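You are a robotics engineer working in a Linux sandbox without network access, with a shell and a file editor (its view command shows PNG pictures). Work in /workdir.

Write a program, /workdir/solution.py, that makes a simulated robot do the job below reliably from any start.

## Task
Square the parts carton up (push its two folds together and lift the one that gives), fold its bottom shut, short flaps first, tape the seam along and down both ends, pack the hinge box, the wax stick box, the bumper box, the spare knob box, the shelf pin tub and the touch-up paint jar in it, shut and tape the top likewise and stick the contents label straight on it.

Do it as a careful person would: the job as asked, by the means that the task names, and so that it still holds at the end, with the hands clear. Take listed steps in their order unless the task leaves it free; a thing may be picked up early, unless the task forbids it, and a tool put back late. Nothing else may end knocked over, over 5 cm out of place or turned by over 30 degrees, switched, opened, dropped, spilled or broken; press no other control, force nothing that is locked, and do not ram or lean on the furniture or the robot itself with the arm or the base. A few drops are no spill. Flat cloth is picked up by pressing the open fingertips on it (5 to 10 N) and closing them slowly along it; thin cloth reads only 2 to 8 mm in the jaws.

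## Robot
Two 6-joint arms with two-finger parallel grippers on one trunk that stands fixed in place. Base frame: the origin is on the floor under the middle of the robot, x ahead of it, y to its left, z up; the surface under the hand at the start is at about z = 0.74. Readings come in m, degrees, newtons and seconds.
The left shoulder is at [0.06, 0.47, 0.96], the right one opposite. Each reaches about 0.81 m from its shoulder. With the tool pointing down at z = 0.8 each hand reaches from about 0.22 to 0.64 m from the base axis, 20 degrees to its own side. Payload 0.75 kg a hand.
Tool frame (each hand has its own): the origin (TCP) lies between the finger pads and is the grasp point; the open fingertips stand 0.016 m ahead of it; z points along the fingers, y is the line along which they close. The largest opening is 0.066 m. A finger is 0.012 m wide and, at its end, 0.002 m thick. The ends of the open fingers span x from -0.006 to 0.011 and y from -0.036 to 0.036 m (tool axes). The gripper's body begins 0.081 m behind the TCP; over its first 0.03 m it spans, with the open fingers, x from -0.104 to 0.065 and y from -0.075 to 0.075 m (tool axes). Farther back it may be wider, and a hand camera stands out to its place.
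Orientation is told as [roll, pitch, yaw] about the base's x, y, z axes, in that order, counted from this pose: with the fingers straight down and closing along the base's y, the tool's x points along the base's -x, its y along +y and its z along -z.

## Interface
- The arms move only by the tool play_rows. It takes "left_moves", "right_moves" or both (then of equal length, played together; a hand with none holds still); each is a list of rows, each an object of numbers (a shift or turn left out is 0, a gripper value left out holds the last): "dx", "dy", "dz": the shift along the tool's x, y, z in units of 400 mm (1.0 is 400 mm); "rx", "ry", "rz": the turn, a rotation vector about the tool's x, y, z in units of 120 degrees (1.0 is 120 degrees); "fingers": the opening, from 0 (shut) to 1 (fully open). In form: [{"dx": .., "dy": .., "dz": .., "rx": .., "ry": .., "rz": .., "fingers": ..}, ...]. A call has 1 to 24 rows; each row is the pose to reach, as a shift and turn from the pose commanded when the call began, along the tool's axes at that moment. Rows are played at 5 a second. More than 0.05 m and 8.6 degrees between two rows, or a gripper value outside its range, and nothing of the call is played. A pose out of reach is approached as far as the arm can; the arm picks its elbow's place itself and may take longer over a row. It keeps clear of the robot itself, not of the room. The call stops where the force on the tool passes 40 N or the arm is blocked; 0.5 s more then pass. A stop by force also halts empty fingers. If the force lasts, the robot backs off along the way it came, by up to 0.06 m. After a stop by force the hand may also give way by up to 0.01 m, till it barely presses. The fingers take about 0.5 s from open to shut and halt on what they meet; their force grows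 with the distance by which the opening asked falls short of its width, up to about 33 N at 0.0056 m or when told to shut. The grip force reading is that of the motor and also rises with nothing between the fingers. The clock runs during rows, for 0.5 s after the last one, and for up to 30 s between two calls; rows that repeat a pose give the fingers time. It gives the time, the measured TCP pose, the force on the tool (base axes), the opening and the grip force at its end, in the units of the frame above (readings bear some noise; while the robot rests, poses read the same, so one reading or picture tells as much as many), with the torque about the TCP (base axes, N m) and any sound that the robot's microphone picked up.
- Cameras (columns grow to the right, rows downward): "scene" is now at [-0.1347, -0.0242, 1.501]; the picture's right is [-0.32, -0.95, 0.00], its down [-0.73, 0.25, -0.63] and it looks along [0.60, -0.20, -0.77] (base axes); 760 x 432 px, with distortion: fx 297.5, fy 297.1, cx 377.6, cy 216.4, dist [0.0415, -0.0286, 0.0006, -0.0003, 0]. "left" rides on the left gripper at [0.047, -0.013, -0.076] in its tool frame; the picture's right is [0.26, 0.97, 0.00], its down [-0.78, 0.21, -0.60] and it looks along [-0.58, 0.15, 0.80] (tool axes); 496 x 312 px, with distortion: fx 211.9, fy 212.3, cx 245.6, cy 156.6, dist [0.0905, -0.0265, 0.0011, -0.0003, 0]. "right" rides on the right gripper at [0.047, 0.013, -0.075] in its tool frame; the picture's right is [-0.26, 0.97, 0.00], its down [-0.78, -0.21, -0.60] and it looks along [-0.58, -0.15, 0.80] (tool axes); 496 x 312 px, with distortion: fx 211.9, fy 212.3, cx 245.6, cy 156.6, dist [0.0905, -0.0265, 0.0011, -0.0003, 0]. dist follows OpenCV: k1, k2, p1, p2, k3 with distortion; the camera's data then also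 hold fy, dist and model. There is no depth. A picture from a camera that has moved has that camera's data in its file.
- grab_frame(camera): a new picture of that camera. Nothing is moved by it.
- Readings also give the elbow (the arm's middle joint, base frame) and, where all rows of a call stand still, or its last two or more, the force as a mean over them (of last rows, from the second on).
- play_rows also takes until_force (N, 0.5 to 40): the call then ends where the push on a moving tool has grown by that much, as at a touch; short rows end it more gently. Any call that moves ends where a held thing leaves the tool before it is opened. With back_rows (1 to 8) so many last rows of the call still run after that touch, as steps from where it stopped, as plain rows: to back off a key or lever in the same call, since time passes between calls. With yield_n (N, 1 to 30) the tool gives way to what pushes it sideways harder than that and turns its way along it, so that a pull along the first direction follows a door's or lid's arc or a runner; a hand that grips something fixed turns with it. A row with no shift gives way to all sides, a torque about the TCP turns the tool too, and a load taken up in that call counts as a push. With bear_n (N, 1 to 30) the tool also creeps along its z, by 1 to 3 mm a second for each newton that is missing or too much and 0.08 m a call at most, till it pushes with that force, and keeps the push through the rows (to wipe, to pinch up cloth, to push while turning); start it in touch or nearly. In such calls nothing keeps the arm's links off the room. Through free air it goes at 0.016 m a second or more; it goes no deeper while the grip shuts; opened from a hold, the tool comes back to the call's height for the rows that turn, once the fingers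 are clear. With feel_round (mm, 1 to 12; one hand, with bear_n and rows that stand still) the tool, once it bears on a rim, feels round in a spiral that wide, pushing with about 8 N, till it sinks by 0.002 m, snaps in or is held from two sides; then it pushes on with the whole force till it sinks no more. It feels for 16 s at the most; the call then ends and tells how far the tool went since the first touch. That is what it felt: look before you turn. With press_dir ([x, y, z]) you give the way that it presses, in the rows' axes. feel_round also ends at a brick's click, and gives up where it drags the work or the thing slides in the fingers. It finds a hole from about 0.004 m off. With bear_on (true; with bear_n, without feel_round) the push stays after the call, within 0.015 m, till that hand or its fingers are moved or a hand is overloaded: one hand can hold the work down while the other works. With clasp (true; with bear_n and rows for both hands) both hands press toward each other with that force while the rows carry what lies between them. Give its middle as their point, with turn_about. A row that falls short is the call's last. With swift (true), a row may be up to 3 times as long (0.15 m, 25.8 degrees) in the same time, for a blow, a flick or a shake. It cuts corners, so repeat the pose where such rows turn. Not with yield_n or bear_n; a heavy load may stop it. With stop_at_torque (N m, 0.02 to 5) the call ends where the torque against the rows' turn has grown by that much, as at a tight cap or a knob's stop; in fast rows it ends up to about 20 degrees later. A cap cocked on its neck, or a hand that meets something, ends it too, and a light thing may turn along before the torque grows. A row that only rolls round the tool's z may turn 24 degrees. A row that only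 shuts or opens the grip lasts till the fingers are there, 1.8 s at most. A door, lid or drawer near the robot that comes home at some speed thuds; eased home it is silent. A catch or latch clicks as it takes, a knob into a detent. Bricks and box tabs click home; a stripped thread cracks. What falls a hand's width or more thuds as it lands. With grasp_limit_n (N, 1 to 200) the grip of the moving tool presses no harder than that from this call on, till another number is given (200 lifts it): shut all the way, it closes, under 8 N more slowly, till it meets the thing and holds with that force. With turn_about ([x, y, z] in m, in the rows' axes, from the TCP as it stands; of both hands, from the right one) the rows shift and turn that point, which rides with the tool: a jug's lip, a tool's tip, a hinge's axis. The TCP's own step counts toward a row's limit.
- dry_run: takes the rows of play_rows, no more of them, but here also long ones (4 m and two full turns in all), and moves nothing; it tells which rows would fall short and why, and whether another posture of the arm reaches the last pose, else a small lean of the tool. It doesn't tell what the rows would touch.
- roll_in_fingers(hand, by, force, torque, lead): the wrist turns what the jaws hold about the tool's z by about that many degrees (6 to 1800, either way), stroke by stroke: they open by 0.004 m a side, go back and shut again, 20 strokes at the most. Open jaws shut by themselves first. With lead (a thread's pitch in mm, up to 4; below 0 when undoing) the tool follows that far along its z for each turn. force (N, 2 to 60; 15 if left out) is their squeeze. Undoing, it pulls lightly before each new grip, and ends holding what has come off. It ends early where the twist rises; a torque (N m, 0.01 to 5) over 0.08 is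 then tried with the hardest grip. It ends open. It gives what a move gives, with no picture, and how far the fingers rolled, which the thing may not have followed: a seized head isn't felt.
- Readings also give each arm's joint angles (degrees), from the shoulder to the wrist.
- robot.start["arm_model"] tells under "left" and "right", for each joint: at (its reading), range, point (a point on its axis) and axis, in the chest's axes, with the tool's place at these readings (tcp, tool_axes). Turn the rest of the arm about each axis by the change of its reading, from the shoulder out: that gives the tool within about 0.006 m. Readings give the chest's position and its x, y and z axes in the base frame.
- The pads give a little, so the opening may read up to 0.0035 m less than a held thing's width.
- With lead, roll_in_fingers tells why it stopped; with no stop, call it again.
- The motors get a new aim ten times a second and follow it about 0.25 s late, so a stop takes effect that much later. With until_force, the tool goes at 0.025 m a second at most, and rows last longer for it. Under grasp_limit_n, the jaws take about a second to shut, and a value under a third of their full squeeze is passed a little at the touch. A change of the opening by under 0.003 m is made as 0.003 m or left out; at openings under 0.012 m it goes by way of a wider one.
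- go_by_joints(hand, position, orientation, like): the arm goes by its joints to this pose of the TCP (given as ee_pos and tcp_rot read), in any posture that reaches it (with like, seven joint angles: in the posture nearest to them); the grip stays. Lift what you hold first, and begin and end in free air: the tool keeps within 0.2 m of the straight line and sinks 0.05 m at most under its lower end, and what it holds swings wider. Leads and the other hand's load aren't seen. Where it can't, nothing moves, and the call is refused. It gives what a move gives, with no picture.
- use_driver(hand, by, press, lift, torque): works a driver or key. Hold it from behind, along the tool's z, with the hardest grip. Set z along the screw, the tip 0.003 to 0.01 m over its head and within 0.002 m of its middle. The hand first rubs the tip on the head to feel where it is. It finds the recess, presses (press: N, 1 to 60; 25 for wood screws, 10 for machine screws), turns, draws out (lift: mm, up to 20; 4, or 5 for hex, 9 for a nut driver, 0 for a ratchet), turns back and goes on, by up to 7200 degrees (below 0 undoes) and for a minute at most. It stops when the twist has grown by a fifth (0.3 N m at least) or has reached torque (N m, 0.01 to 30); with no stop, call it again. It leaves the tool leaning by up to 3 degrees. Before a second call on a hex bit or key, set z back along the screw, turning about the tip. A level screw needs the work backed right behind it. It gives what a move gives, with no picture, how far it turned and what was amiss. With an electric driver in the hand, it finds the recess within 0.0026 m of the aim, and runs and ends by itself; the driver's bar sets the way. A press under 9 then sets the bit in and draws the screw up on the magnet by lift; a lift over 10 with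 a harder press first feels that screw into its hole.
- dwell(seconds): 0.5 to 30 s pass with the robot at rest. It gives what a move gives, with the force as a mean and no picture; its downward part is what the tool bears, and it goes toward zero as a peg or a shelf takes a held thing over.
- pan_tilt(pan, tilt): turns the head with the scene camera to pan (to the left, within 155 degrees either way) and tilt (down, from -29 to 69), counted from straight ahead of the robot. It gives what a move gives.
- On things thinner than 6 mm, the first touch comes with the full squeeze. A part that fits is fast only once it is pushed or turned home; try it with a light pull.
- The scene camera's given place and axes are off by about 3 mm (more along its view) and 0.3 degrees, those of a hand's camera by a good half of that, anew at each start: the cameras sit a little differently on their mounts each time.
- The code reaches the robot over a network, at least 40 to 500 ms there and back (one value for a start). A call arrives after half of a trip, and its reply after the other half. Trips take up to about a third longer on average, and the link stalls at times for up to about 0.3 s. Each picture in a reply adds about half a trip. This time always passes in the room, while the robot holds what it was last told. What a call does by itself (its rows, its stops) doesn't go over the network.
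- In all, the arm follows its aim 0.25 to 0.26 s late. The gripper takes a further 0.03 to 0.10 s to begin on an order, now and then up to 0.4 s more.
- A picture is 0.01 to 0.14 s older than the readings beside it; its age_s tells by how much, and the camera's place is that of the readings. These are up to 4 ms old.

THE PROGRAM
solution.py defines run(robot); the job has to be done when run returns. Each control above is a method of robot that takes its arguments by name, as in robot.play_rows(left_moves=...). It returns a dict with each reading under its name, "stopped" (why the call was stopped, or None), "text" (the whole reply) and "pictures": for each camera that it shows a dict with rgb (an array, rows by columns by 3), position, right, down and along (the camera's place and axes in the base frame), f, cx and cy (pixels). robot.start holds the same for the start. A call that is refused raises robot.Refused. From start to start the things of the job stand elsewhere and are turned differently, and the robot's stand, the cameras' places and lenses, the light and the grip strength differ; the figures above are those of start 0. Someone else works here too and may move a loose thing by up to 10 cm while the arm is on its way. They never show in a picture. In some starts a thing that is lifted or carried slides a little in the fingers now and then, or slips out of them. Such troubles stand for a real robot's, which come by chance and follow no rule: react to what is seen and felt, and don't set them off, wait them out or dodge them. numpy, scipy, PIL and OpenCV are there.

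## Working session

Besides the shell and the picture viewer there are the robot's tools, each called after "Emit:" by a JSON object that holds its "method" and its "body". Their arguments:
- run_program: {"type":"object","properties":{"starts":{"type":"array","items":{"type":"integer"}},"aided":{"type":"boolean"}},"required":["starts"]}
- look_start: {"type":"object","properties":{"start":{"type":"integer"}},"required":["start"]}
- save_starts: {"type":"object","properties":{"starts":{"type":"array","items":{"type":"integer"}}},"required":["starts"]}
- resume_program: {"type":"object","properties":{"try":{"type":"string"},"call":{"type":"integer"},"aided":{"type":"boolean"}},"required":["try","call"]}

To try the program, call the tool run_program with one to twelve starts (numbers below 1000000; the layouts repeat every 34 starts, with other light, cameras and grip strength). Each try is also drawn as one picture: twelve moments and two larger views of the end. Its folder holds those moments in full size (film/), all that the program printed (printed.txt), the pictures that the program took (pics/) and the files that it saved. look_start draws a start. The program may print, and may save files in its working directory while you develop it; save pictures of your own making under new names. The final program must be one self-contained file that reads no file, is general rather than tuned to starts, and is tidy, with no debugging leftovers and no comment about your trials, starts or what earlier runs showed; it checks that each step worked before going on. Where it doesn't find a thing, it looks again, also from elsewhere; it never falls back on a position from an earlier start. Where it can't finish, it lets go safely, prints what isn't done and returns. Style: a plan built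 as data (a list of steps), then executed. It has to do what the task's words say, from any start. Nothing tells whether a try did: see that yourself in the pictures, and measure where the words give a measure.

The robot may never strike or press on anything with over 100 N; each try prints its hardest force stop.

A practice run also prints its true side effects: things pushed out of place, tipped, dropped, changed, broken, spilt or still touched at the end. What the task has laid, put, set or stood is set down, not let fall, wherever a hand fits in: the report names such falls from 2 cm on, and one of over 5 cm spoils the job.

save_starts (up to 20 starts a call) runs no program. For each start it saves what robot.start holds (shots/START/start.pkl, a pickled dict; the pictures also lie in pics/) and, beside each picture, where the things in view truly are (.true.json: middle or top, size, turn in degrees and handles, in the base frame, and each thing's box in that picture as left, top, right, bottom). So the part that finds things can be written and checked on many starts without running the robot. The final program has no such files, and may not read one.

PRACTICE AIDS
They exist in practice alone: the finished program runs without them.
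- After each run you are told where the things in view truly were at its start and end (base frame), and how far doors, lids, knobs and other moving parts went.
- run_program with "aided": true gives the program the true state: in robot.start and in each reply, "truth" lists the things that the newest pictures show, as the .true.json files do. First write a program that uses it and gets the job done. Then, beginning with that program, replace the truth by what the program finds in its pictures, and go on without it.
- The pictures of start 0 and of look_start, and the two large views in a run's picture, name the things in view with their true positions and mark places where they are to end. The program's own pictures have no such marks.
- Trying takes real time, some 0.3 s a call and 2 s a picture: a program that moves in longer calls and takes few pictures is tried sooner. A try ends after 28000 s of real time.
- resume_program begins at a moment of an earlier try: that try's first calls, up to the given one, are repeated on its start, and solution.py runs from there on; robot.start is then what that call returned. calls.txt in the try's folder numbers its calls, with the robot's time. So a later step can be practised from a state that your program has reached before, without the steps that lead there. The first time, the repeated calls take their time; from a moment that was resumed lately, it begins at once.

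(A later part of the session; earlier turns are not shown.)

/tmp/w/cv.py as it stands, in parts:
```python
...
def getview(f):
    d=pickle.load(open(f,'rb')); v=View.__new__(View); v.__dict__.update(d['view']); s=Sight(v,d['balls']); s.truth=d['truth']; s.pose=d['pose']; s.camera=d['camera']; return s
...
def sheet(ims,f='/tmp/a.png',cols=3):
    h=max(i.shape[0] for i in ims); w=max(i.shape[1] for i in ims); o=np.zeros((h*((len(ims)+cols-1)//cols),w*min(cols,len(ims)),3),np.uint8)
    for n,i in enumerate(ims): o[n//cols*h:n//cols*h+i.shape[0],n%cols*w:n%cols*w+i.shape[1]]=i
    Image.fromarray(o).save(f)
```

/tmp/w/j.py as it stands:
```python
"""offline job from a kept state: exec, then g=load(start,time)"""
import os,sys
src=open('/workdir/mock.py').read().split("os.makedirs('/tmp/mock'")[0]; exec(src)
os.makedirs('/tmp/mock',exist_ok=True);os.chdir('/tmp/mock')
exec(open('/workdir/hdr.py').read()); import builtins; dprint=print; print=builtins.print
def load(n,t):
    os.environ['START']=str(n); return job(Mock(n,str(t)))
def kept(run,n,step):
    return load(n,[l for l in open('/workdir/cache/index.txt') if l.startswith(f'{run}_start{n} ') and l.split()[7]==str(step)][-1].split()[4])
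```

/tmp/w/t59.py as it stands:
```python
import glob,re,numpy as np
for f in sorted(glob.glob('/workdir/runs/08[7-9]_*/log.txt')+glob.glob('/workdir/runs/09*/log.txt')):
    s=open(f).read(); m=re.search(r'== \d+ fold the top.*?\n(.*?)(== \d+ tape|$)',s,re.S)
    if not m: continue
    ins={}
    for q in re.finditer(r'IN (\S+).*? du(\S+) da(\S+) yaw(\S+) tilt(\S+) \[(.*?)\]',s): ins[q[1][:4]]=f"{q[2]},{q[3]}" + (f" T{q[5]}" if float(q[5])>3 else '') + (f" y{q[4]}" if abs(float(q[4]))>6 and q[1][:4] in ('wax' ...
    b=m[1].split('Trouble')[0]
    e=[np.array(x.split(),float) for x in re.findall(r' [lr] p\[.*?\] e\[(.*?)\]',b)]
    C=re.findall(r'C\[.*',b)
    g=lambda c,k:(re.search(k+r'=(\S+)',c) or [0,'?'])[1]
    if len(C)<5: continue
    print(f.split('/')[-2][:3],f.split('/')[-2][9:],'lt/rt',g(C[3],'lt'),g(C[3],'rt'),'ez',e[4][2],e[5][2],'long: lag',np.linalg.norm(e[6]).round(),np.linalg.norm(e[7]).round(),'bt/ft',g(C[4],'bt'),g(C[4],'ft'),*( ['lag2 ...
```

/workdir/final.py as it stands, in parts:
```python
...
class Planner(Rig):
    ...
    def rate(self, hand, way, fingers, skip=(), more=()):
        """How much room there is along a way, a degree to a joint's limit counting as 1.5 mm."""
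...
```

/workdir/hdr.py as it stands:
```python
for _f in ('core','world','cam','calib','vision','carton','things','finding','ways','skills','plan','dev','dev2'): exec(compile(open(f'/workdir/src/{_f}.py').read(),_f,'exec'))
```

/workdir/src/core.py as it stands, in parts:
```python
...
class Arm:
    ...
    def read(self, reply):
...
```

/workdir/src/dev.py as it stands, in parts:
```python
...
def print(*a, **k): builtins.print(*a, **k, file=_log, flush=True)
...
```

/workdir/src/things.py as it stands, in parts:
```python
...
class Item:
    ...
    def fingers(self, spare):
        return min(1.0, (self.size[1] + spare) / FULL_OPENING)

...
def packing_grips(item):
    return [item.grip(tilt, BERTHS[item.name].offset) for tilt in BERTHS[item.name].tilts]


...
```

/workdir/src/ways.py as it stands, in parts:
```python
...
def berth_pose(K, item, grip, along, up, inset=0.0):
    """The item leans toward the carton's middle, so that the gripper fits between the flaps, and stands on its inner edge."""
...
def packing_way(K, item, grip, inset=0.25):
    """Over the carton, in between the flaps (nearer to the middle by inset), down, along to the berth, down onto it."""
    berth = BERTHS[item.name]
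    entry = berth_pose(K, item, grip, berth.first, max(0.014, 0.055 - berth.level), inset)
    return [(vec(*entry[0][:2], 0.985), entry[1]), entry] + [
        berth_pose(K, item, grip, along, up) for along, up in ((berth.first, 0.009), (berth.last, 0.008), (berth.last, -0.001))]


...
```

View /workdir/runs/093_start116/top.png

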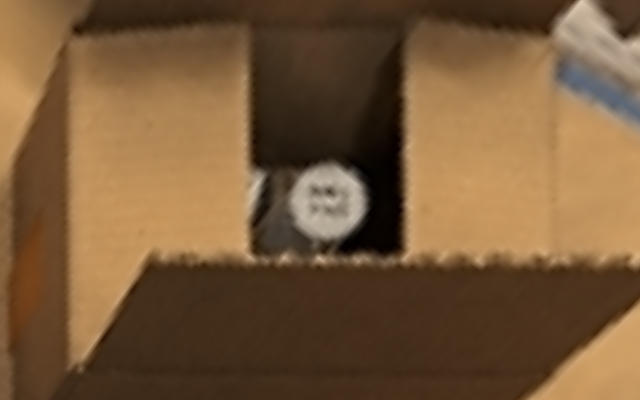

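```bash
cd /workdir; sed -n 274,302p runs/093_start116/log.txt | cut -c1-200; echo; grep -B6 "IN shelf" runs/093_start117/log.txt | cut -c1-200;  grep -B6 "IN shelf" runs/093_start118/log.txt | cut -c1-200; grep -n "def in_carton" -A14 src/dev*.py; grep -n "def share_inside" -A22 src/finding.py
```

```text
KEEP 16 pack the hinge box time 1006.0 n 530
== 17 pack the touch-up paint jar t=1006 real 853
#531 see carton at [ 0.362 -0.005] -79.2 sh 1 fl [ 2. -0.] err [ 0. -2. -0.] -0.1 sh 1.9 true 0 0 0 1 [0.99]
#535 see touch-up paint jar [0. 2.] 0 [0.56 0.87]
#538 pick l p[0.447 0.313 0.768] e[-1. -1.  1.] dq[-0.1 -0.1  0.  -0.2  0.2 -0.1] F[-2. -1. -1.] o0.0608
  there touch-up paint jar 0.81
  width 0.0384
#542 see carton at [ 0.361 -0.004] -79.1 sh 2 fl [ 2. -0.] err [-1. -3. -0.] 0.5 sh 2.1 true 0 1 [0.98]
#546 see carton at [ 0.363 -0.004] -78.9 sh 2 fl [1. 1.] err [ 1. -1. -0.] 0.2 sh 2.1 true 0 0 0 1 [0.99]
#549 in l p[0.378 0.024 0.827] e[-1.  0.  0.] dq[ 0.  -0.2  0.2 -0.3 -0.1  0.1] F[-5. 11. -1.] o0.0384
#550 in l p[0.389 0.025 0.787] e[-1. -1.  1.] dq[-0.1 -0.1  0.2 -0.1 -0.2 -0.1] F[-2.  2.  1.] o0.0384
#552 at l p[0.39  0.024 0.781] e[ 0. -2.  5.] dq[-0.1 -0.5  0.   0.1 -0.1 -0.3] F[ 0. -1.  4.] o0.0384
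  inside 0.95
   IN touch-up paint jar du8 da-1 yaw72 tilt5 [ 3. 49.]
KEEP 17 pack the touch-up paint jar time 1053.3 n 558
== 18 pack the shelf pin tub t=1053 real 890
#559 see carton at [ 0.363 -0.004] -79.3 sh 2 fl [ 2. -1.] err [ 2. -2. -0.] -0.2 sh 2.0 true 0 0 0 1 [0.97]
#563 see shelf pin tub [0. 1.] 0 [0.75 0.99]
#565 pick l p[0.34  0.499 0.759] e[-1. -0. -1.] dq[ 0.1  0.2  0.1 -0.5  0.   0.3] F[2. 2. 1.] o0.0608
  there shelf pin tub 0.94
  width 0.0384
#569 see carton at [ 0.362 -0.004] -79.2 sh 2 fl [ 2. -0.] err [ 0. -2. -0.] -0.0 sh 2.0 true 0 0 1 [0.97]
#572 see carton at [ 0.363 -0.004] -78.8 sh 2 fl [2. 1.] err [ 2. -2. -0.] 0.3 sh 2.2 true 0 0 0 1 [0.99]
#575 in l p[ 0.396 -0.042  0.822] e[ 1. -1.  1.] dq[ 0.  -0.  -0.1 -0.1 -0.1  0.1] F[ 3. -6.  0.] o0.0392
#578 in l p[ 0.406 -0.04   0.783] e[ 1. -1.  3.] dq[-0.  -0.2 -0.2  0.2  0.2 -0. ] F[-6.  9.  3.] o0.0392
#580 at l p[ 0.404 -0.029  0.782] e[ 2. -6. 12.] dq[-0.2 -0.9 -0.5  0.2 -0.1 -0.4] F[-6.  9. 11.] o0.0392
  inside 0.95
   IN shelf pin tub du13 da-1 yaw-3 tilt0 [ 7. 41.]
KEEP 18 pack the shelf pin tub time 1105.1 n 586

#558 see carton at [ 0.362 -0.005] -78.2 sh 2 fl [ 2. -0.] err [-1. -5. -0.] 0.6 sh 2.2 true 0 0 [0.99]
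#561 see carton at [ 0.363 -0.005] -77.7 sh 2 fl [ 1. -0.] err [ 0. -4. -0.] 0.7 sh 2.5 true 0 0 0 0 [0.99]
#564 in l p[ 0.395 -0.04   0.821] e[-0.  1.  1.] dq[ 0.1 -0.3  0.4 -0.2 -0.2  0.2] F[-5. 10. -2.] o0.0385
#566 in l p[ 0.406 -0.04   0.781] e[-0. -0.  0.] dq[-0.  -0.1  0.2 -0.  -0.3  0.3] F[ 4. -8. -1.] o0.0385
#567 at l p[ 0.403 -0.022  0.772] e[1. 1. 2.] dq[ 0.1 -0.2 -0.  -0.2  0.2  0.4] F[-5. 10.  1.] o0.0385
  inside 0.8
   IN shelf pin tub du-1 da-2 yaw-13 tilt4 [ 5. 42.]
#602 see carton at [ 0.36  -0.004] -78.7 sh 2 fl [2. 0.] err [-2. -4. -0.] 0.3 sh 2.4 true 0 [0.9]
#605 see carton at [ 0.361 -0.003] -79.3 sh 2 fl [2. 2.] err [-1. -3. -0.] -0.4 sh 2.5 true 0 0 1 1 [0.91]
#607 in l p[ 0.392 -0.04   0.821] e[-1.  1.  0.] dq[-0.  -0.2  0.3 -0.1  0.1 -0.2] F[-4.  8. -2.] o0.0387
#608 in l p[ 0.403 -0.04   0.782] e[ 0. -1.  2.] dq[ 0.1 -0.1 -0.2 -0.4  0.2  0.2] F[ 0. -1.  0.] o0.0387
#610 at l p[ 0.401 -0.023  0.773] e[ 1. -1.  3.] dq[ 0.1 -0.2 -0.2 -0.2  0.1  0.3] F[ 2. -2.  0.] o0.0387
  inside 0.75
   IN shelf pin tub du1 da-1 yaw-33 tilt8 [ 2. 44.]
src/dev2.py:76:def in_carton(g, name):
src/dev2.py-77-    t = g.fresh.get(name); K = g.carton
src/dev2.py-78-    if not t: print('   unseen', name); return
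src/dev2.py-79-    c = np.array(t['centre']) - K.at(0, 0); b = BERTHS[name]
src/dev2.py-80-    print(f"   IN {name} du{(c@K.along-b.last)*1000:.0f} da{(c@K.across-b.across)*1000:.0f} yaw{wrap(t['yaw']-K.yaw,180):.0f} tilt{t['tilt']}", ((np.array(t['foot_top_z']) - TABLE) * 1000).round())
src/dev2.py-81-def true_item_grip(g, item, grip):
src/dev2.py-82-    t = g.fresh.get(item.name)
src/dev2.py-83-    if not t: return
src/dev2.py-84-    p, T = g.pose(L); G = T @ grip[1].T
src/dev2.py-85-    print('   true   ', ((G.T @ (p - t['centre']) + item.size[2] / 2 * Z - grip[0]) * 1000).round(), 'tilt', t['tilt'], 'planned', np.degrees(np.arccos(G[2, 2])).round())
src/dev2.py-86-def devrun(robot, last=99, first=None):
src/dev2.py-87-    g = job(robot); t0 = time.time()
src/dev2.py-88-    try:
src/dev2.py-89-        for number, s in list(enumerate(PLAN))[getattr(g, 'done', 0) if first is None else first:last]:
src/dev2.py-90-            print(f'== {number} {s.what} t={g.reply["time_s"]:.0f} real {time.time() - t0:.0f}')
253:def share_inside(item, K, view):
254-    """How well the item fits a picture of the open carton's inside: in its berth, or else anywhere on the floor."""
255-    berth = BERTHS[item.name]
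256-    floor = np.array([K.at(along, across, -0.095) for along in np.arange(-0.1, 0.11, 0.02) for across in np.arange(-0.06, 0.07, 0.02)])
257-    view.balance(floor)
258-    guesses = [Item(item.name, place, K.yaw + turn, item.size) for place in floor for turn in range(0, 1 if item.round else 180, 45)]
259-    guesses.sort(key=lambda guess: -filling(guess, view))
260-    best = 0.0
261-    for guess in [Item(item.name, (*K.at(berth.last, berth.across)[:2], TABLE + berth.level), K.yaw, item.size)] + guesses[:30]:
262-        best = max(best, fit_item(guess, [view], blocks=K.blocks())[1])
263-        if best > 0.7:
264-            break
265-    return best
```

```bash
cd /workdir; python3 /tmp/w/t59.py | tail -40 | cut -c1-200
```

```text
090 73 lt/rt 139 139 ez -1.0 0.0 long: lag 4.0 5.0 bt/ft ? ? lag2 4.0 7.0 wax:1,-2 bump:-2,-1 hing:-0,2 touc:7,-5 T6 shel:-1,-3 T7 spar:1,4
090 74 lt/rt 139 139 ez 0.0 -3.0 long: lag 1.0 5.0 bt/ft ? ? lag2 4.0 6.0 wax:-1,-1 bump:1,-1 hing:-3,1 touc:8,-5 shel:0,-5 T8 spar:-3,3
090 75 lt/rt 139 139 ez -0.0 -5.0 long: lag 2.0 4.0 bt/ft ? ? lag2 5.0 7.0 wax:-2,-1 bump:-1,1 hing:-2,4 touc:4,-3 T5 shel:-1,-2 T8 spar:-4,5
090 79 lt/rt 139 139 ez 1.0 -5.0 long: lag 1.0 6.0 bt/ft ? ? lag2 5.0 5.0 wax:2,2 bump:3,2 hing:-0,6 touc:6,-2 shel:-0,-2 T8 spar:-1,5
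090 80 lt/rt 139 139 ez -1.0 -3.0 long: lag 4.0 5.0 bt/ft ? ? lag2 4.0 8.0 wax:-3,1 bump:-4,3 hing:-2,5 touc:5,-3 T6 shel:-0,-3 T7 spar:-0,4
090 82 lt/rt 139 139 ez 1.0 -2.0 long: lag 1.0 2.0 bt/ft ? ? lag2 3.0 8.0 wax:-0,1 bump:-1,1 hing:-0,3 touc:7,-6 shel:1,-4 T8 spar:-3,3
090 86 lt/rt 139 139 ez 3.0 -1.0 long: lag 3.0 5.0 bt/ft ? ? lag2 5.0 8.0 wax:3,-2 bump:-0,-2 hing:2,4 touc:7,-4 T6 shel:2,-5 T8 spar:-2,3
090 87 lt/rt 139 140 ez 0.0 -2.0 long: lag 0.0 2.0 bt/ft ? ? lag2 3.0 5.0 wax:0,1 bump:1,-0 hing:-2,4 touc:7,-2 T5 shel:1,-4 T6 spar:-2,4
091 107 lt/rt 139 139 ez 1.0 -4.0 long: lag 1.0 5.0 bt/ft ? ? lag2 5.0 8.0 wax:-2,-0 bump:-1,3 hing:-2,6 touc:3,-4 T6 shel:-0,-1 T8 spar:-4,6
091 108 lt/rt 139 139 ez 1.0 -4.0 long: lag 2.0 6.0 bt/ft ? ? lag2 4.0 8.0 wax:-2,0 bump:-1,2 hing:-3,5 touc:6,-3 shel:-1,-3 T6 spar:-1,6
091 68 lt/rt 139 139 ez 1.0 -3.0 long: lag 1.0 4.0 bt/ft ? ? lag2 3.0 7.0 wax:2,2 bump:1,3 hing:-0,5 touc:5,-3 T6 shel:-1,-2 T7 spar:-2,5
091 70 lt/rt 139 140 ez 1.0 -7.0 long: lag 1.0 4.0 bt/ft ? ? lag2 4.0 6.0 wax:-2,0 bump:-2,2 hing:1,6 touc:7,-2 T5 shel:1,-4 T8 spar:0,3
091 72 lt/rt 139 139 ez 1.0 -4.0 long: lag 2.0 3.0 bt/ft ? ? lag2 5.0 6.0 wax:0,1 bump:-0,3 hing:-2,5 touc:6,-1 T5 shel:1,-2 T8 spar:0,5
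091 76 lt/rt 139 139 ez -0.0 -4.0 long: lag 2.0 2.0 bt/ft ? ? lag2 4.0 6.0 wax:2,-0 bump:0,3 hing:-1,5 touc:7,-2 T5 shel:1,-3 T6 spar:-0,7
091 77 lt/rt 139 140 ez 0.0 -2.0 long: lag 1.0 5.0 bt/ft ? ? lag2 5.0 7.0 wax:-1,-2 bump:1,1 hing:1,5 touc:5,-5 shel:-1,-4 T8 spar:-2,4
091 78 lt/rt 139 139 ez -0.0 -4.0 long: lag 2.0 3.0 bt/ft ? ? lag2 5.0 8.0 wax:-3,-0 bump:-3,1 hing:-4,6 touc:6,-4 T5 shel:0,-2 T8 spar:-3,5
091 81 lt/rt 139 139 ez 1.0 -4.0 long: lag 1.0 3.0 bt/ft ? ? lag2 4.0 6.0 wax:0,-1 bump:1,-0 hing:1,5 touc:5,10 shel:-1,-6 T8 spar:-2,2
091 83 lt/rt 139 139 ez 1.0 -7.0 long: lag 1.0 3.0 bt/ft ? ? lag2 5.0 7.0 wax:-4,-3 bump:0,-1 hing:-2,4 touc:5,-3 shel:-0,-3 T8 spar:-3,3
091 84 lt/rt 139 139 ez 3.0 -5.0 long: lag 5.0 3.0 bt/ft ? ? lag2 6.0 8.0 wax:1,-1 bump:-3,2 hing:1,5 touc:5,-2 T5 shel:-1,-4 T8 spar:-3,6
091 85 lt/rt 139 139 ez 0.0 -5.0 long: lag 2.0 3.0 bt/ft ? ? lag2 4.0 7.0 wax:-2,-2 bump:0,1 hing:2,5 touc:5,-4 T5 shel:0,-2 T8 spar:-2,1
092 102 lt/rt 139 140 ez -1.0 -2.0 long: lag 1.0 4.0 bt/ft ? ? lag2 2.0 6.0 wax:-1,0 bump:-4,1 hing:-1,1 touc:8,-1 T5 shel:0,-4 T6 spar:1,3
092 103 lt/rt 139 139 ez -2.0 -3.0 long: lag 0.0 2.0 bt/ft ? ? lag2 3.0 8.0 wax:-1,-2 bump:0,-0 hing:-2,3 touc:6,-2 shel:-1,-4 T8 spar:-1,4
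092 104 lt/rt 139 140 ez -1.0 -4.0 long: lag 1.0 3.0 bt/ft ? ? lag2 4.0 7.0 wax:-2,0 bump:-1,4 hing:-2,4 touc:7,-3 T6 shel:-1,-2 T7 spar:-2,4
092 105 lt/rt 139 139 ez 2.0 -5.0 long: lag 1.0 5.0 bt/ft ? ? lag2 4.0 6.0 wax:0,-2 bump:0,1 hing:2,4 touc:7,-3 T5 shel:1,-4 T8 spar:0,3
092 106 lt/rt 139 140 ez -0.0 -4.0 long: lag 0.0 4.0 bt/ft ? ? lag2 4.0 6.0 wax:-0,0 bump:1,-0 hing:2,5 touc:8,-1 T5 shel:1,-4 T4 spar:0,4
092 110 lt/rt 139 140 ez 0.0 -4.0 long: lag 1.0 4.0 bt/ft ? ? lag2 4.0 6.0 wax:2,-1 bump:1,1 hing:-1,4 touc:7,-3 T5 shel:3,-3 T9 spar:-3,5
092 111 lt/rt 139 139 ez 0.0 -2.0 long: lag 1.0 5.0 bt/ft ? ? lag2 4.0 7.0 wax:0,1 bump:-0,1 hing:-1,5 touc:6,-2 T5 shel:1,-1 T8 spar:-2,6
092 112 lt/rt 139 139 ez -2.0 -5.0 long: lag 4.0 5.0 bt/ft ? ? lag2 4.0 8.0 wax:-1,-1 bump:-0,-0 hing:-3,4 touc:5,-8 shel:-2,-4 T8 spar:-2,4
092 113 lt/rt 139 139 ez -0.0 -5.0 long: lag 1.0 5.0 bt/ft ? ? lag2 5.0 7.0 wax:-4,1 bump:0,3 hing:-2,7 touc:7,-3 shel:-0,-2 T8 spar:-0,5
092 114 lt/rt 139 139 ez -0.0 -1.0 long: lag 0.0 4.0 bt/ft ? ? lag2 5.0 8.0 wax:-1,-1 bump:1,0 hing:-1,3 touc:4,-1 T5 shel:-2,-4 T8 spar:-3,4
092 115 lt/rt 139 139 ez -1.0 -2.0 long: lag 3.0 4.0 bt/ft ? ? lag2 5.0 8.0 wax:0,0 bump:0,0 hing:-3,5 touc:3,-2 T5 shel:-6,-2 T7 spar:-7,2
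093 109 lt/rt 139 139 ez 3.0 -2.0 long: lag 4.0 3.0 bt/ft ? ? lag2 6.0 8.0 wax:-2,4 bump:0,3 hing:-3,6 touc:6,-0 T5 shel:-1,-3 T8 spar:-4,6
093 116 lt/rt 139 132 ez 0.0 -2.0 long: lag 1.0 3.0 bt/ft ? ? lag2 5.0 12.0 wax:2,-1 bump:0,1 hing:2,4 touc:8,-1 T5 shel:13,-1 spar:-1,1
093 117 lt/rt 139 139 ez 0.0 -4.0 long: lag 2.0 3.0 bt/ft ? ? lag2 4.0 6.0 wax:-6,1 bump:1,2 hing:-3,5 touc:6,1 T5 shel:-1,-2 T4 spar:-1,5
093 118 lt/rt 139 139 ez 1.0 -3.0 long: lag 1.0 3.0 bt/ft ? ? lag2 5.0 6.0 wax:-1,1 bump:1,3 hing:-1,7 touc:6,-0 T5 shel:1,-1 T8 spar:-3,7
093 119 lt/rt 139 139 ez 0.0 3.0 long: lag 3.0 5.0 bt/ft ? ? lag2 6.0 7.0 wax:-2,1 bump:2,2 hing:-1,6 touc:6,0 T5 shel:1,1 T8 spar:-1,6
093 136 lt/rt 139 139 ez 3.0 -3.0 long: lag 2.0 2.0 bt/ft ? ? lag2 4.0 7.0 wax:-1,1 bump:1,3 hing:0,6 touc:5,0 T6 shel:-1,-2 T7 spar:1,5
093 137 lt/rt 139 139 ez -1.0 -3.0 long: lag 1.0 4.0 bt/ft ? ? lag2 4.0 5.0 wax:-3,-0 bump:4,1 hing:-1,6 touc:7,-4 T5 shel:-0,-2 T7 spar:-1,6
093 138 lt/rt 139 140 ez -1.0 -8.0 long: lag 1.0 3.0 bt/ft ? ? lag2 5.0 6.0 wax:-0,0 bump:-1,3 hing:0,7 touc:6,-2 shel:1,0 T6 spar:-6,6
093 140 lt/rt 139 139 ez -0.0 -2.0 long: lag 2.0 5.0 bt/ft ? ? lag2 5.0 8.0 wax:-3,1 bump:-4,-0 hing:-1,4 touc:4,0 T5 shel:-2,-4 T8 spar:-2,5
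```

```bash
cd /workdir; sed -n 572,584p runs/093_start116/calls.txt | cut -c1-250; ls runs/093_start116/views | sed -n '/^05[6-9]/p' | tr '\n' ' '; cat /tmp/w/cv.py | head -60; cat src/world.py | sed -n 1,140p
```

```text
572 1078.4 s grab_frame
573 1079.9 s play_rows
574 1081.1 s play_rows
575 1085.0 s play_rows
576 1086.9 s play_rows
577 1088.2 s play_rows
578 1089.5 s play_rows
579 1091.6 s play_rows
580 1092.9 s play_rows
581 1094.5 s play_rows
582 1096.2 s play_rows
583 1098.7 s play_rows
584 1103.9 s play_rows
0563l.pkl 0566l.pkl 0569s.pkl 0572s.pkl 0586l.pkl 0587s.pkl 0592l.pkl 0595l.pkl 0598s.pkl exec(open('/tmp/w/j.py').read())
from PIL import Image
def draw(im,v,P,edges,c=(255,0,255),k=1):
    for a,b in edges:
        px=v.project(np.linspace(P[a],P[b],8))
        if (px>-500).all(): cv2.polylines(im,[(((px+.5)*k-.5)*16).astype(np.int32)],False,c,1,cv2.LINE_AA,4)
class G: pass
def getview(f):
    d=pickle.load(open(f,'rb')); v=View.__new__(View); v.__dict__.update(d['view']); s=Sight(v,d['balls']); s.truth=d['truth']; s.pose=d['pose']; s.camera=d['camera']; return s
def truecarton(v):
    g=G(); g.fresh=T=v.truth; c,u,a,m,th=box_truth(g,False)
    stance=LYING if abs(a[2])<.5 else ON_FLAPS if c[2]>.84 else UPRIGHT; end='top' if stance==UPRIGHT else 'bottom'
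    fl=[np.mean([T[n]['now'] for n in (f'{s} {end} flap' for s in ss) if n in T] or [84]) for ss in (('left','right'),('front','back'))]
    K=Carton(c,azimuth(u),stance,fl); return Carton(c,azimuth(u),stance,fl,(90-th)*np.sign(np.cross(K.up,u)@m))
def crop(v,P,k=4,pad=15):
    px=v.project(P); lo=np.maximum(px.min(0)-pad,0).astype(int); hi=(px.max(0)+pad).astype(int)
    return cv2.resize(v.rgb,None,fx=k,fy=k,interpolation=cv2.INTER_CUBIC),(slice(lo[1]*k,hi[1]*k),slice(lo[0]*k,hi[0]*k))
def dots(im,v,K,k,c):
    w,at,n=edge_points(v,K.points(),K.edges(),K.blocks())
    for p in at: cv2.circle(im,tuple((((p+.5)*k-.5)*16).astype(int).tolist()),16,c,-1,cv2.LINE_AA,4)
def sheet(ims,f='/tmp/a.png',cols=3):
    h=max(i.shape[0] for i in ims); w=max(i.shape[1] for i in ims); o=np.zeros((h*((len(ims)+cols-1)//cols),w*min(cols,len(ims)),3),np.uint8)
    for n,i in enumerate(ims): o[n//cols*h:n//cols*h+i.shape[0],n%cols*w:n%cols*w+i.shape[1]]=i
    Image.fromarray(o).save(f)


# ---------------------------------------------------------------- what the arms must keep clear of

def block(centre, size, R=np.eye(3)):
    return np.asarray(centre, float), R, np.asarray(size, float) / 2


def stacked(blocks):
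    return tuple(np.array(part) for part in zip(*blocks))


def distances(points, stack):
    """Distance from each point to the nearest of the stacked blocks."""
    centre, R, half = stack
    beyond = np.abs((points[None] - centre[:, None]) @ R) - half[:, None]
    return (np.sqrt((np.maximum(beyond, 0) ** 2).sum(2)) + np.minimum(beyond.max(2), 0)).min(0)


def gap_to(balls, stack):
    return float((distances(balls[0], stack) - balls[1]).min())


FINGER_BALLS = 16


@lru_cache(256)
def gripper_balls(hand, opening):
    """The gripper as balls (x, y, z, radius) in the tool frame, the fingers' first."""
    finger = [(0.002, 0.0, 0.011, 0.004), (0.002, 0.0, 0.0, 0.006), (0.001, 0.002, -0.015, 0.008), (0.0, 0.004, -0.032, 0.011),
              (-0.006, 0.008, -0.05, 0.013), (0.006, 0.008, -0.05, 0.013), (-0.012, 0.01, -0.068, 0.014), (0.012, 0.01, -0.068, 0.014)]
    balls = [(x, side * (opening / 2 + y), z, r) for x, y, z, r in finger for side in (1, -1)]
    balls += [(x, y, z, 0.008) for x in (-0.025, 0.0, 0.025) for y in np.linspace(-0.067, 0.067, 8) for z in (-0.089, -0.105)]
    balls += [(0.047, -0.013 if hand == "left" else 0.013, -0.088, 0.018), (-0.08, 0.0, -0.105, 0.027), (-0.05, 0.0, -0.13, 0.018),
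              (0.0, 0.0, -0.135, 0.036), (0.0, 0.0, -0.17, 0.036)]
    return np.array(balls)


def arm_balls(hand, q, opening, held=None, mounts=MOUNT):
    """Centres and radii of balls that fill the arm and what it holds (balls in the tool frame)."""
    points, _, (p, R) = chain(hand, q, mounts)
    tool = gripper_balls(hand, round(opening, 3))
    if held is not None:
        tool = np.vstack([tool, held])
    fore = points[3] + np.linspace(0, 1, 8)[:, None] * (points[2] - points[3])
    upper = points[2] + np.linspace(0.2, 0.8, 4)[:, None] * (points[1] - points[2])
    return (np.vstack([p + tool[:, :3] @ R.T, fore, upper]),
            np.r_[tool[:, 3], 0.036, 0.036, 0.036, 0.034, 0.034, 0.04, 0.05, 0.055, [0.045] * 4])


def gap_between(a, b):
    return float((cdist(a[0], b[0]) - a[1][:, None] - b[1]).min())


CAMERA_PLACE = {"left": vec(0.047, -0.013, -0.076), "right": vec(0.047, 0.013, -0.076)}
CAMERA_AXIS = {"left": vec(-0.4, 0.1, 0.91), "right": vec(-0.4, -0.1, 0.91)}
ROBOT_BLOCKS = [block((-0.12, 0, 0.72), (0.6, 1.2, 0.2)), block((-0.17, 0, 1.25), (0.14, 0.14, 0.9)),
                block((0.04, 0.47, 0.85), (0.2, 0.18, 0.1)), block((0.04, -0.47, 0.85), (0.2, 0.18, 0.1))]


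ROBOT_STACK = stacked(ROBOT_BLOCKS)


def shortest_way(nodes, free):
    """The cheapest chain of joint vectors from nodes[0] to nodes[1] such that free(a, b) holds for each leg, or None."""
    nodes = np.array(nodes)
    weighted = nodes * [1.6, 1.8, 1.3, 0.6, 0.7, 0.4]
    cost = cdist(weighted, weighted) + 0.12 + 0.8 * (np.outer(nodes[:, 4], nodes[:, 4]) < 0)
    checked = set()
    for _ in range(600):
        length, before = dijkstra(cost, indices=1, return_predecessors=True)
        if np.isinf(length[0]):
            break
        way = [0]
        while way[-1] != 1:
            way.append(before[way[-1]])
        for a, b in zip(way, way[1:]):
            if (a, b) not in checked and not free(nodes[a], nodes[b]):
                cost[a, b] = cost[b, a] = np.inf
                break
            checked.add((a, b))
        else:
            return list(nodes[way])
    return None


def way_points(hand, start, goal, rng, count):
    """Postures worth passing: above and behind both ends, and others raised between them."""
    found = []
    for q in (start, goal):
        p, R = fk(hand, q)
        for shift in (0.05 * Z, 0.11 * Z, 0.2 * Z, -0.05 * R[:, 2], 0.06 * Z - 0.06 * R[:, 2], 0.13 * Z - 0.1 * R[:, 2]):
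            try:
                found.append(ik(hand, p + shift, R, near=q))
            except OutOfReach:
                pass
        found += [q + [0, -0.2, 0, 0, 0, 0], q + [0, -0.45, 0.2, 0, 0, 0]]
    found += [start + (goal - start) * k + [0, -up, up / 3, 0, 0, 0] for k in (0.3, 0.5, 0.7) for up in (0.2, 0.45)]
    found += [start + (goal - start) * rng.random() + rng.normal(0, 1, 6) * [0.3, 0.25, 0.3, 0.4, 0.4, 0.5] + [0, -0.25, 0, 0, 0, 0]
              for _ in range(count)]
    return [q for q in found if joint_margin(q) > 6]


def best_of(options, ratings, enough):
    """The option with the best least rating; ratings(option) yields them. The search is content with less as it goes on."""
    best = -0.5, None
    for count, option in enumerate(options):
        least = np.inf
        for rating in ratings(option):
            least = min(least, rating)
            if least <= best[0]:
                break
        else:
            best = least, option
        if best[0] >= enough * 0.997 ** count:
            break
    if count > 6 or not isinstance(option, int): print('  best', round(best[0], 4), count)  # DEV
    return best


def places_round(x, y, yaw, reach, turns):
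    """Places and yaws near these, the nearest first."""
    options = [(dx, dy, turn) for dx in np.arange(reach[0], reach[1], 0.012) for dy in np.arange(reach[2], reach[3], 0.015) for turn in turns]
    return [(vec(x + dx, y + dy, TABLE), yaw + turn) for dx, dy, turn in sorted(options, key=lambda o: np.linalg.norm(o * vec(1, 1, 0.003)))]


class Planner(Rig):
    """A rig that knows what stands around it."""

    def __init__(self, robot):
        super().__init__(robot)
        self.things = {"robot": ROBOT_BLOCKS, "bench": [block((0.8, 0, TABLE - 0.05), (1.2, 3.0, 0.1))]}
        self.rng = np.random.default_rng(0)

    def balls(self, hand, q=None, opening=None, as_read=False):
        arm = self.arm[hand]
        q, opening = arm.goal if q is None else q, arm.opening if opening is None else opening
        return arm_balls(hand, q - as_read * arm.offset, opening, self.held[hand], NOMINAL if as_read else MOUNT)

    def look(self, camera):
```

```bash
cd /workdir; cat /tmp/w/j.py; cat > /tmp/w/t80.py <<'E'
exec(open('/tmp/w/cv.py').read())
ims=[]
for f in ('0566l','0586l','0587s'):
    v=getview(f'/workdir/runs/093_start116/views/{f}.pkl')
    im=v.rgb
    if f[-1]=='s': im=im[110:280,230:480]; im=cv2.resize(im,None,fx=3,fy=3,interpolation=cv2.INTER_CUBIC)
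    else: im=cv2.resize(im,None,fx=1.6,fy=1.6,interpolation=cv2.INTER_CUBIC)
    ims.append(im)
    if f=='0586l':
        for n,t in v.truth.items(): print(n,t)
sheet(ims,cols=2)
E
python3 /tmp/w/t80.py | cut -c1-260; sed -n 140,261p src/world.py
```

```text
"""offline job from a kept state: exec, then g=load(start,time)"""
import os,sys
src=open('/workdir/mock.py').read().split("os.makedirs('/tmp/mock'")[0]; exec(src)
os.makedirs('/tmp/mock',exist_ok=True);os.chdir('/tmp/mock')
exec(open('/workdir/hdr.py').read()); import builtins; dprint=print; print=builtins.print
def load(n,t):
    os.environ['START']=str(n); return job(Mock(n,str(t)))
def kept(run,n,step):
    return load(n,[l for l in open('/workdir/cache/index.txt') if l.startswith(f'{run}_start{n} ') and l.split()[7]==str(step)][-1].split()[4])
parts carton {'name': 'parts carton', 'centre': [0.447, 0.014, 0.792], 'size': [0.24, 0.101, 0.004], 'yaw': -79.0, 'tilt': 90, 'foot_top_z': [0.742, 0.843]}
hinge box {'name': 'hinge box', 'centre': [0.323, -0.014, 0.765], 'size': [0.078, 0.044, 0.04], 'yaw': 105.0, 'tilt': 3, 'foot_top_z': [0.743, 0.787]}
inside {'name': 'parts carton inside', 'top': [0.362, -0.002, 0.748], 'size': [0.228, 0.158], 'yaw': -79.0}
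wax stick box {'name': 'wax stick box', 'centre': [0.352, 0.072, 0.758], 'size': [0.075, 0.032, 0.022], 'yaw': 101.0, 'tilt': 0, 'foot_top_z': [0.747, 0.769]}
bumper box {'name': 'bumper box', 'centre': [0.373, -0.09, 0.757], 'size': [0.062, 0.04, 0.02], 'yaw': -79.0, 'tilt': 0, 'foot_top_z': [0.747, 0.767]}
spare knob box {'name': 'spare knob box', 'centre': [0.34, 0.685, 0.76], 'size': [0.046, 0.042, 0.04], 'yaw': 180.0, 'tilt': 0, 'foot_top_z': [0.74, 0.78]}
shelf pin tub {'name': 'shelf pin tub', 'centre': [0.411, -0.034, 0.764], 'size': [0.041, 0.041, 0.034], 'yaw': -82.0, 'tilt': 0, 'foot_top_z': [0.747, 0.781]}
touch-up paint jar {'name': 'touch-up paint jar', 'centre': [0.4, 0.02, 0.766], 'size': [0.041, 0.041, 0.042], 'yaw': 173.0, 'tilt': 5, 'foot_top_z': [0.743, 0.789]}
contents label {'name': 'contents label', 'centre': [0.588, 0.047, 0.815], 'size': [0.076, 0.114, 0.0], 'yaw': -94.0, 'tilt': 0, 'foot_top_z': [0.814, 0.816]}
right top flap {'name': 'parts carton right top flap', 'centre': [0.385, -0.122, 0.882], 'handles': [[0.385, -0.122, 0.917]], 'moves': 'turns', 'axis': [-0.98, -0.2, 0.0], 'pivot': [0.385, -0.122, 0.839], 'now': 0.0, 'shut_open': [90.0, 0.0]}
right wall {'name': 'parts carton right wall', 'centre': [0.384, -0.122, 0.792], 'moves': 'turns', 'axis': [0.0, 0.0, -1.0], 'pivot': [0.468, -0.104, 0.792], 'now': 89.5, 'shut_open': [90.0, 0.0]}
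right bottom flap {'name': 'parts carton right bottom flap', 'centre': [0.376, -0.08, 0.745], 'handles': [[0.396, -0.04, 0.745]], 'moves': 'turns', 'axis': [0.98, 0.2, 0.0], 'pivot': [0.385, -0.122, 0.746], 'now': 89.7, 'shut_open': [90.0, 0.0]}
back top flap {'name': 'parts carton back top flap', 'centre': [0.277, -0.02, 0.886], 'handles': [[0.277, -0.019, 0.921]], 'moves': 'turns', 'axis': [-0.19, 0.98, 0.0], 'pivot': [0.276, -0.02, 0.843], 'now': 0.2, 'shut_open': [90.0, 0.0]}
front top flap {'name': 'parts carton front top flap', 'centre': [0.448, 0.015, 0.886], 'handles': [[0.449, 0.015, 0.921]], 'moves': 'turns', 'axis': [0.19, -0.98, 0.0], 'pivot': [0.447, 0.014, 0.843], 'now': -1.5, 'shut_open': [90.0, 0.0]}
left top flap {'name': 'parts carton left top flap', 'centre': [0.338, 0.117, 0.882], 'handles': [[0.338, 0.117, 0.917]], 'moves': 'turns', 'axis': [0.98, 0.2, 0.0], 'pivot': [0.338, 0.117, 0.839], 'now': 0.0, 'shut_open': [90.0, 0.0]}
back wall {'name': 'parts carton back wall', 'centre': [0.276, -0.02, 0.792], 'moves': 'turns', 'axis': [0.0, 0.0, -1.0], 'pivot': [0.301, -0.137, 0.792], 'now': 90.5, 'shut_open': [90.0, 0.0]}
    def look(self, camera):
        view = self.picture(camera)
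        balls = [arm_balls(hand, arm.q, arm.opening) for hand, arm in self.arm.items()]
        return Sight(view, [np.concatenate(parts) for parts in zip(*balls)])

    def blocks(self, skip=()):
        return [b for name, group in self.things.items() if name not in skip for b in group]

    def gauge(self, hand, opening=None, skip=(), other=True, more=()):
        """A function of the joint angles: the least distance from the arm to the things and to the other arm.

        The robot guards its own body by the joints' readings, so that is checked for the readings as well."""
        stack = stacked(self.blocks(skip) + list(more))
        mate_true, mate_read = self.balls(OTHER[hand]), self.balls(OTHER[hand], as_read=True)

        def room(q):
            true, read = self.balls(hand, q, opening), self.balls(hand, q, opening, True)
            least = min(gap_to(true, stack), gap_to(read, ROBOT_STACK))
            least = min(least, (true[0][FINGER_BALLS:, 2] - true[1][FINGER_BALLS:]).min() - TABLE)
            return min(least, gap_between(true, mate_true) - 0.005, gap_between(read, mate_read)) if other else least

        return room

    def rate(self, hand, way, fingers, skip=(), more=()):
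        """How much room there is along a way, a degree to a joint's limit counting as 1.5 mm."""
        try:
            margin, path = postures_for(hand, way)[0]
        except OutOfReach:
            return -1.0
        room = self.gauge(hand, fingers * FULL_OPENING, skip, False, more)
        return min(0.0015 * margin, *map(room, path[::-2] + path[:1]))

    @staticmethod
    def reach(hand, way):
        """Like rate, for the joints alone."""
        try:
            return 0.0015 * postures_for(hand, way)[0][0]
        except OutOfReach:
            return -1.0

    def rate_both(self, ways, fingers, skip=()):
        """Like rate, for both hands moving in step."""
        least = min(self.rate(hand, ways[hand], fingers[hand], skip) for hand in HANDS)
        for poses in zip(*(ways[hand] for hand in HANDS)) if least > 0 else ():
            for as_read in (False, True):
                least = min(least, 0.004 + gap_between(*(self.balls(hand, ik(hand, *pose[:2]), fingers[hand] * FULL_OPENING, as_read)
                                                         for hand, pose in zip(HANDS, poses))))
        return least

    def clearance(self, points, skip=()):
        return float(distances(points, stacked(self.blocks(("bench", "carton") + skip))).min())

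    def transfer(self, hand, q, fingers=None):
        """Bring the arm to joint angles q through free air."""
        arm = self.arm[hand]
        if fingers is not None and fingers * FULL_OPENING < arm.opening - 0.003:
            self.grip(hand, fingers, 2)
        room = self.gauge(hand, arm.opening if fingers is None else fingers * FULL_OPENING)
        for count in (0, 30, 80, 80):
            ends = [(self.balls(hand, s)[0], min(room(s), 0.03) - 0.003) for s in (arm.goal, q)]

            def fits(s):
                centres = self.balls(hand, s)[0]
                return room(s) >= min([0.03] + [least + 0.15 * np.abs(centres - end).max() for end, least in ends])

            def free(a, b):
                n = int(np.abs(self.balls(hand, a)[0] - self.balls(hand, b)[0]).max() / 0.015 + np.abs(a - b).max() / 0.2) + 2
                return all(fits(a + (b - a) * k / n) for k in sorted(range(1, n), key=lambda k: -(k & -k)))

            way = shortest_way([arm.goal, q] + list(filter(fits, way_points(hand, arm.goal, q, self.rng, count))), free)
            if way and all(self.leg(hand, b, fingers) for b in way[1:]):
                return
        raise Trouble(f"the {hand} arm finds no free way")

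    def leg(self, hand, q, fingers):
        """Go straight by the joints; where the wrist is nearly straight, rows cannot tell the joints' way."""
        path = self.swing_path(hand, q)
        bent = [abs(s[4]) > 0.2 for s in [self.arm[hand].goal] + path]
        first = 0
        while first < len(path):
            last = first + 1
            if bent[first] and bent[last]:
                while last < len(path) and bent[last + 1]:
                    last += 1
                went = self.follow({hand: path[first:last]}, {hand: fingers})
            else:
                while last < len(path) and not bent[last] and (last < first + 6 or abs(path[last - 1][4]) < 0.12):
                    last += 1
                went = self.by_joints(hand, path[last - 1])
                if went is None:
                    went = self.follow({hand: path[first:last]}, {hand: fingers})
            if not went or np.abs(self.arm[hand].q - self.arm[hand].goal).max() > 0.3:
                self.arm[hand].goal = self.arm[hand].q
                return False
            first = last
        if fingers is not None and abs(fingers * FULL_OPENING - self.arm[hand].opening) > 0.004:
            self.grip(hand, fingers, 2)
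        return True

    def make_ready(self, hand, poses, fingers=None):
        """Go to the first of the poses, in the wrist posture that can follow them all."""
        now = self.arm[hand].goal
        _, path = max(postures_for(hand, poses), key=lambda f: min(f[0], 10) - np.abs(f[1][0] - now).sum())
        self.transfer(hand, path[0], fingers)

    def view_from(self, hand, eye, point):
        """Take a picture of a point with a hand's camera from about the place `eye`."""
        now, room, options = self.arm[hand].goal, self.gauge(hand, FULL_OPENING), []
        along = unit(point - eye)
        for spin in range(0, 360, 20):
            R = rot(along, spin) @ frame(along, np.cross(Z + 0.01 * X, along)) @ frame(CAMERA_AXIS[hand], Y).T
            try:
                first = ik(hand, eye - R @ CAMERA_PLACE[hand], R)
            except OutOfReach:
                continue
            options += [(np.abs(q - now).sum(), q) for q in (first, other_wrist(first))
                        if joint_margin(q) > 8 and room(q) > 0.025]
        if not options:
            raise OutOfReach(f"the {hand} camera cannot look from {np.round(eye, 2)}")
        self.transfer(hand, min(options, key=lambda option: option[0])[1], 1)
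        self.call("dwell", seconds=0.5)
        return self.look(hand)
```

View /tmp/a.png

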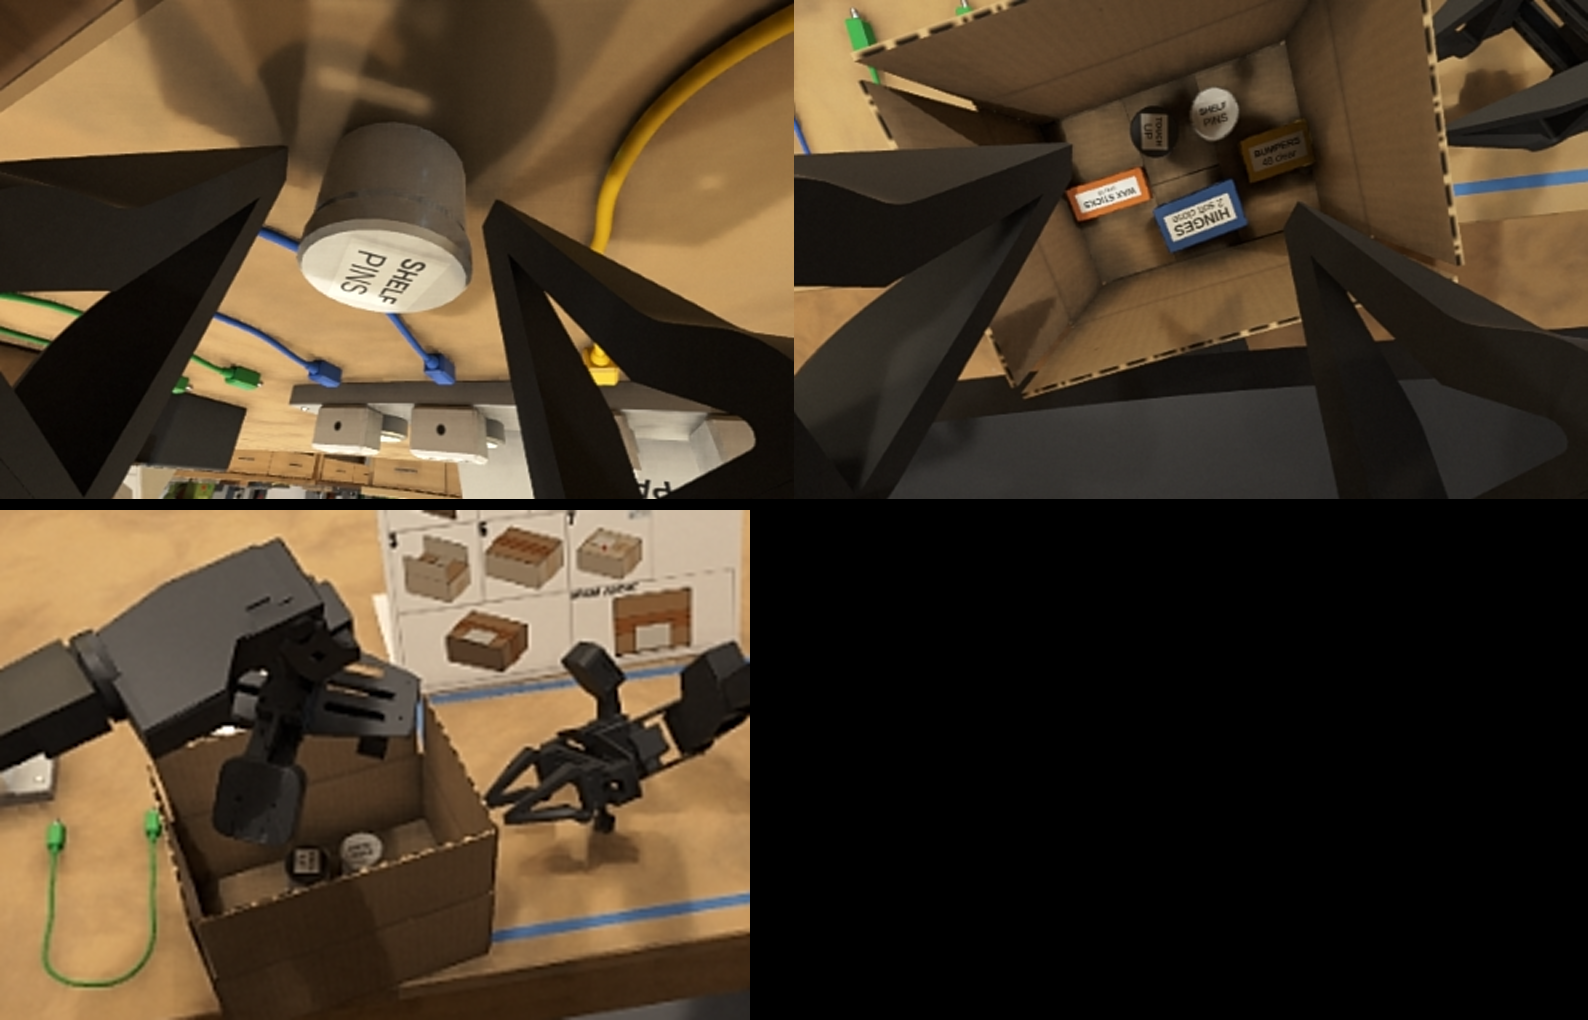

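```bash
cd /workdir; cat > /tmp/w/t81.py <<'E'
exec(open('/tmp/w/j.py').read())
for n in (116,117,118,137):
    g=kept('093',n,17); K=g.carton
    for name in BERTHS:
        item=g.items[name]; b=BERTHS[name]
        for grip,t in zip(packing_grips(item),b.tilts):
            out=[]
            for up in (0.009,0.016,0.022,0.03):
                way=packing_way(K,item,grip)[:2]+[berth_pose(K,item,grip,a,u) for a,u in ((b.first,up),(b.last,up-.001),(b.last,up/2),(b.last,-.001))]
                out.append(round(1000*g.rate(L,way,item.fingers(.01),NOT_CARTON+(name,)),1))
            if name in (TUB,WAX,BUMPERS): print(n,name,t,out)
E
python3 /tmp/w/t81.py
```

```text
116 wax stick box -12 [6.5, 6.5, 6.5, 6.5]
116 wax stick box -6 [28.0, 29.0, 29.9, 30.1]
116 bumper box 36 [26.0, 26.0, 26.0, 26.0]
116 bumper box 42 [25.0, 25.4, 25.4, 25.4]
116 shelf pin tub 20 [28.7, 29.8, 30.8, 31.4]
116 shelf pin tub 26 [24.9, 24.9, 24.9, 24.9]
117 wax stick box -12 [7.7, 7.7, 7.7, 7.7]
117 wax stick box -6 [29.0, 30.0, 30.9, 31.1]
117 bumper box 36 [27.0, 27.0, 27.0, 27.0]
117 bumper box 42 [24.0, 24.4, 24.4, 24.4]
117 shelf pin tub 20 [29.6, 30.7, 31.6, 32.3]
117 shelf pin tub 26 [25.3, 25.3, 25.3, 25.3]
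118 wax stick box -12 [2.0, 2.0, 2.0, 2.0]
118 wax stick box -6 [27.1, 28.1, 29.0, 29.3]
118 bumper box 36 [25.2, 25.2, 25.2, 25.2]
118 bumper box 42 [25.1, 25.5, 25.5, 25.5]
118 shelf pin tub 20 [27.8, 29.0, 29.9, 30.6]
118 shelf pin tub 26 [25.3, 25.3, 25.3, 25.3]
137 wax stick box -12 [14.9, 14.9, 14.9, 14.9]
137 wax stick box -6 [30.2, 31.3, 32.1, 32.2]
137 bumper box 36 [28.0, 28.0, 28.0, 28.0]
137 bumper box 42 [24.1, 24.4, 24.4, 24.4]
137 shelf pin tub 20 [30.7, 31.9, 32.8, 33.4]
137 shelf pin tub 26 [24.2, 24.2, 24.2, 24.2]
```

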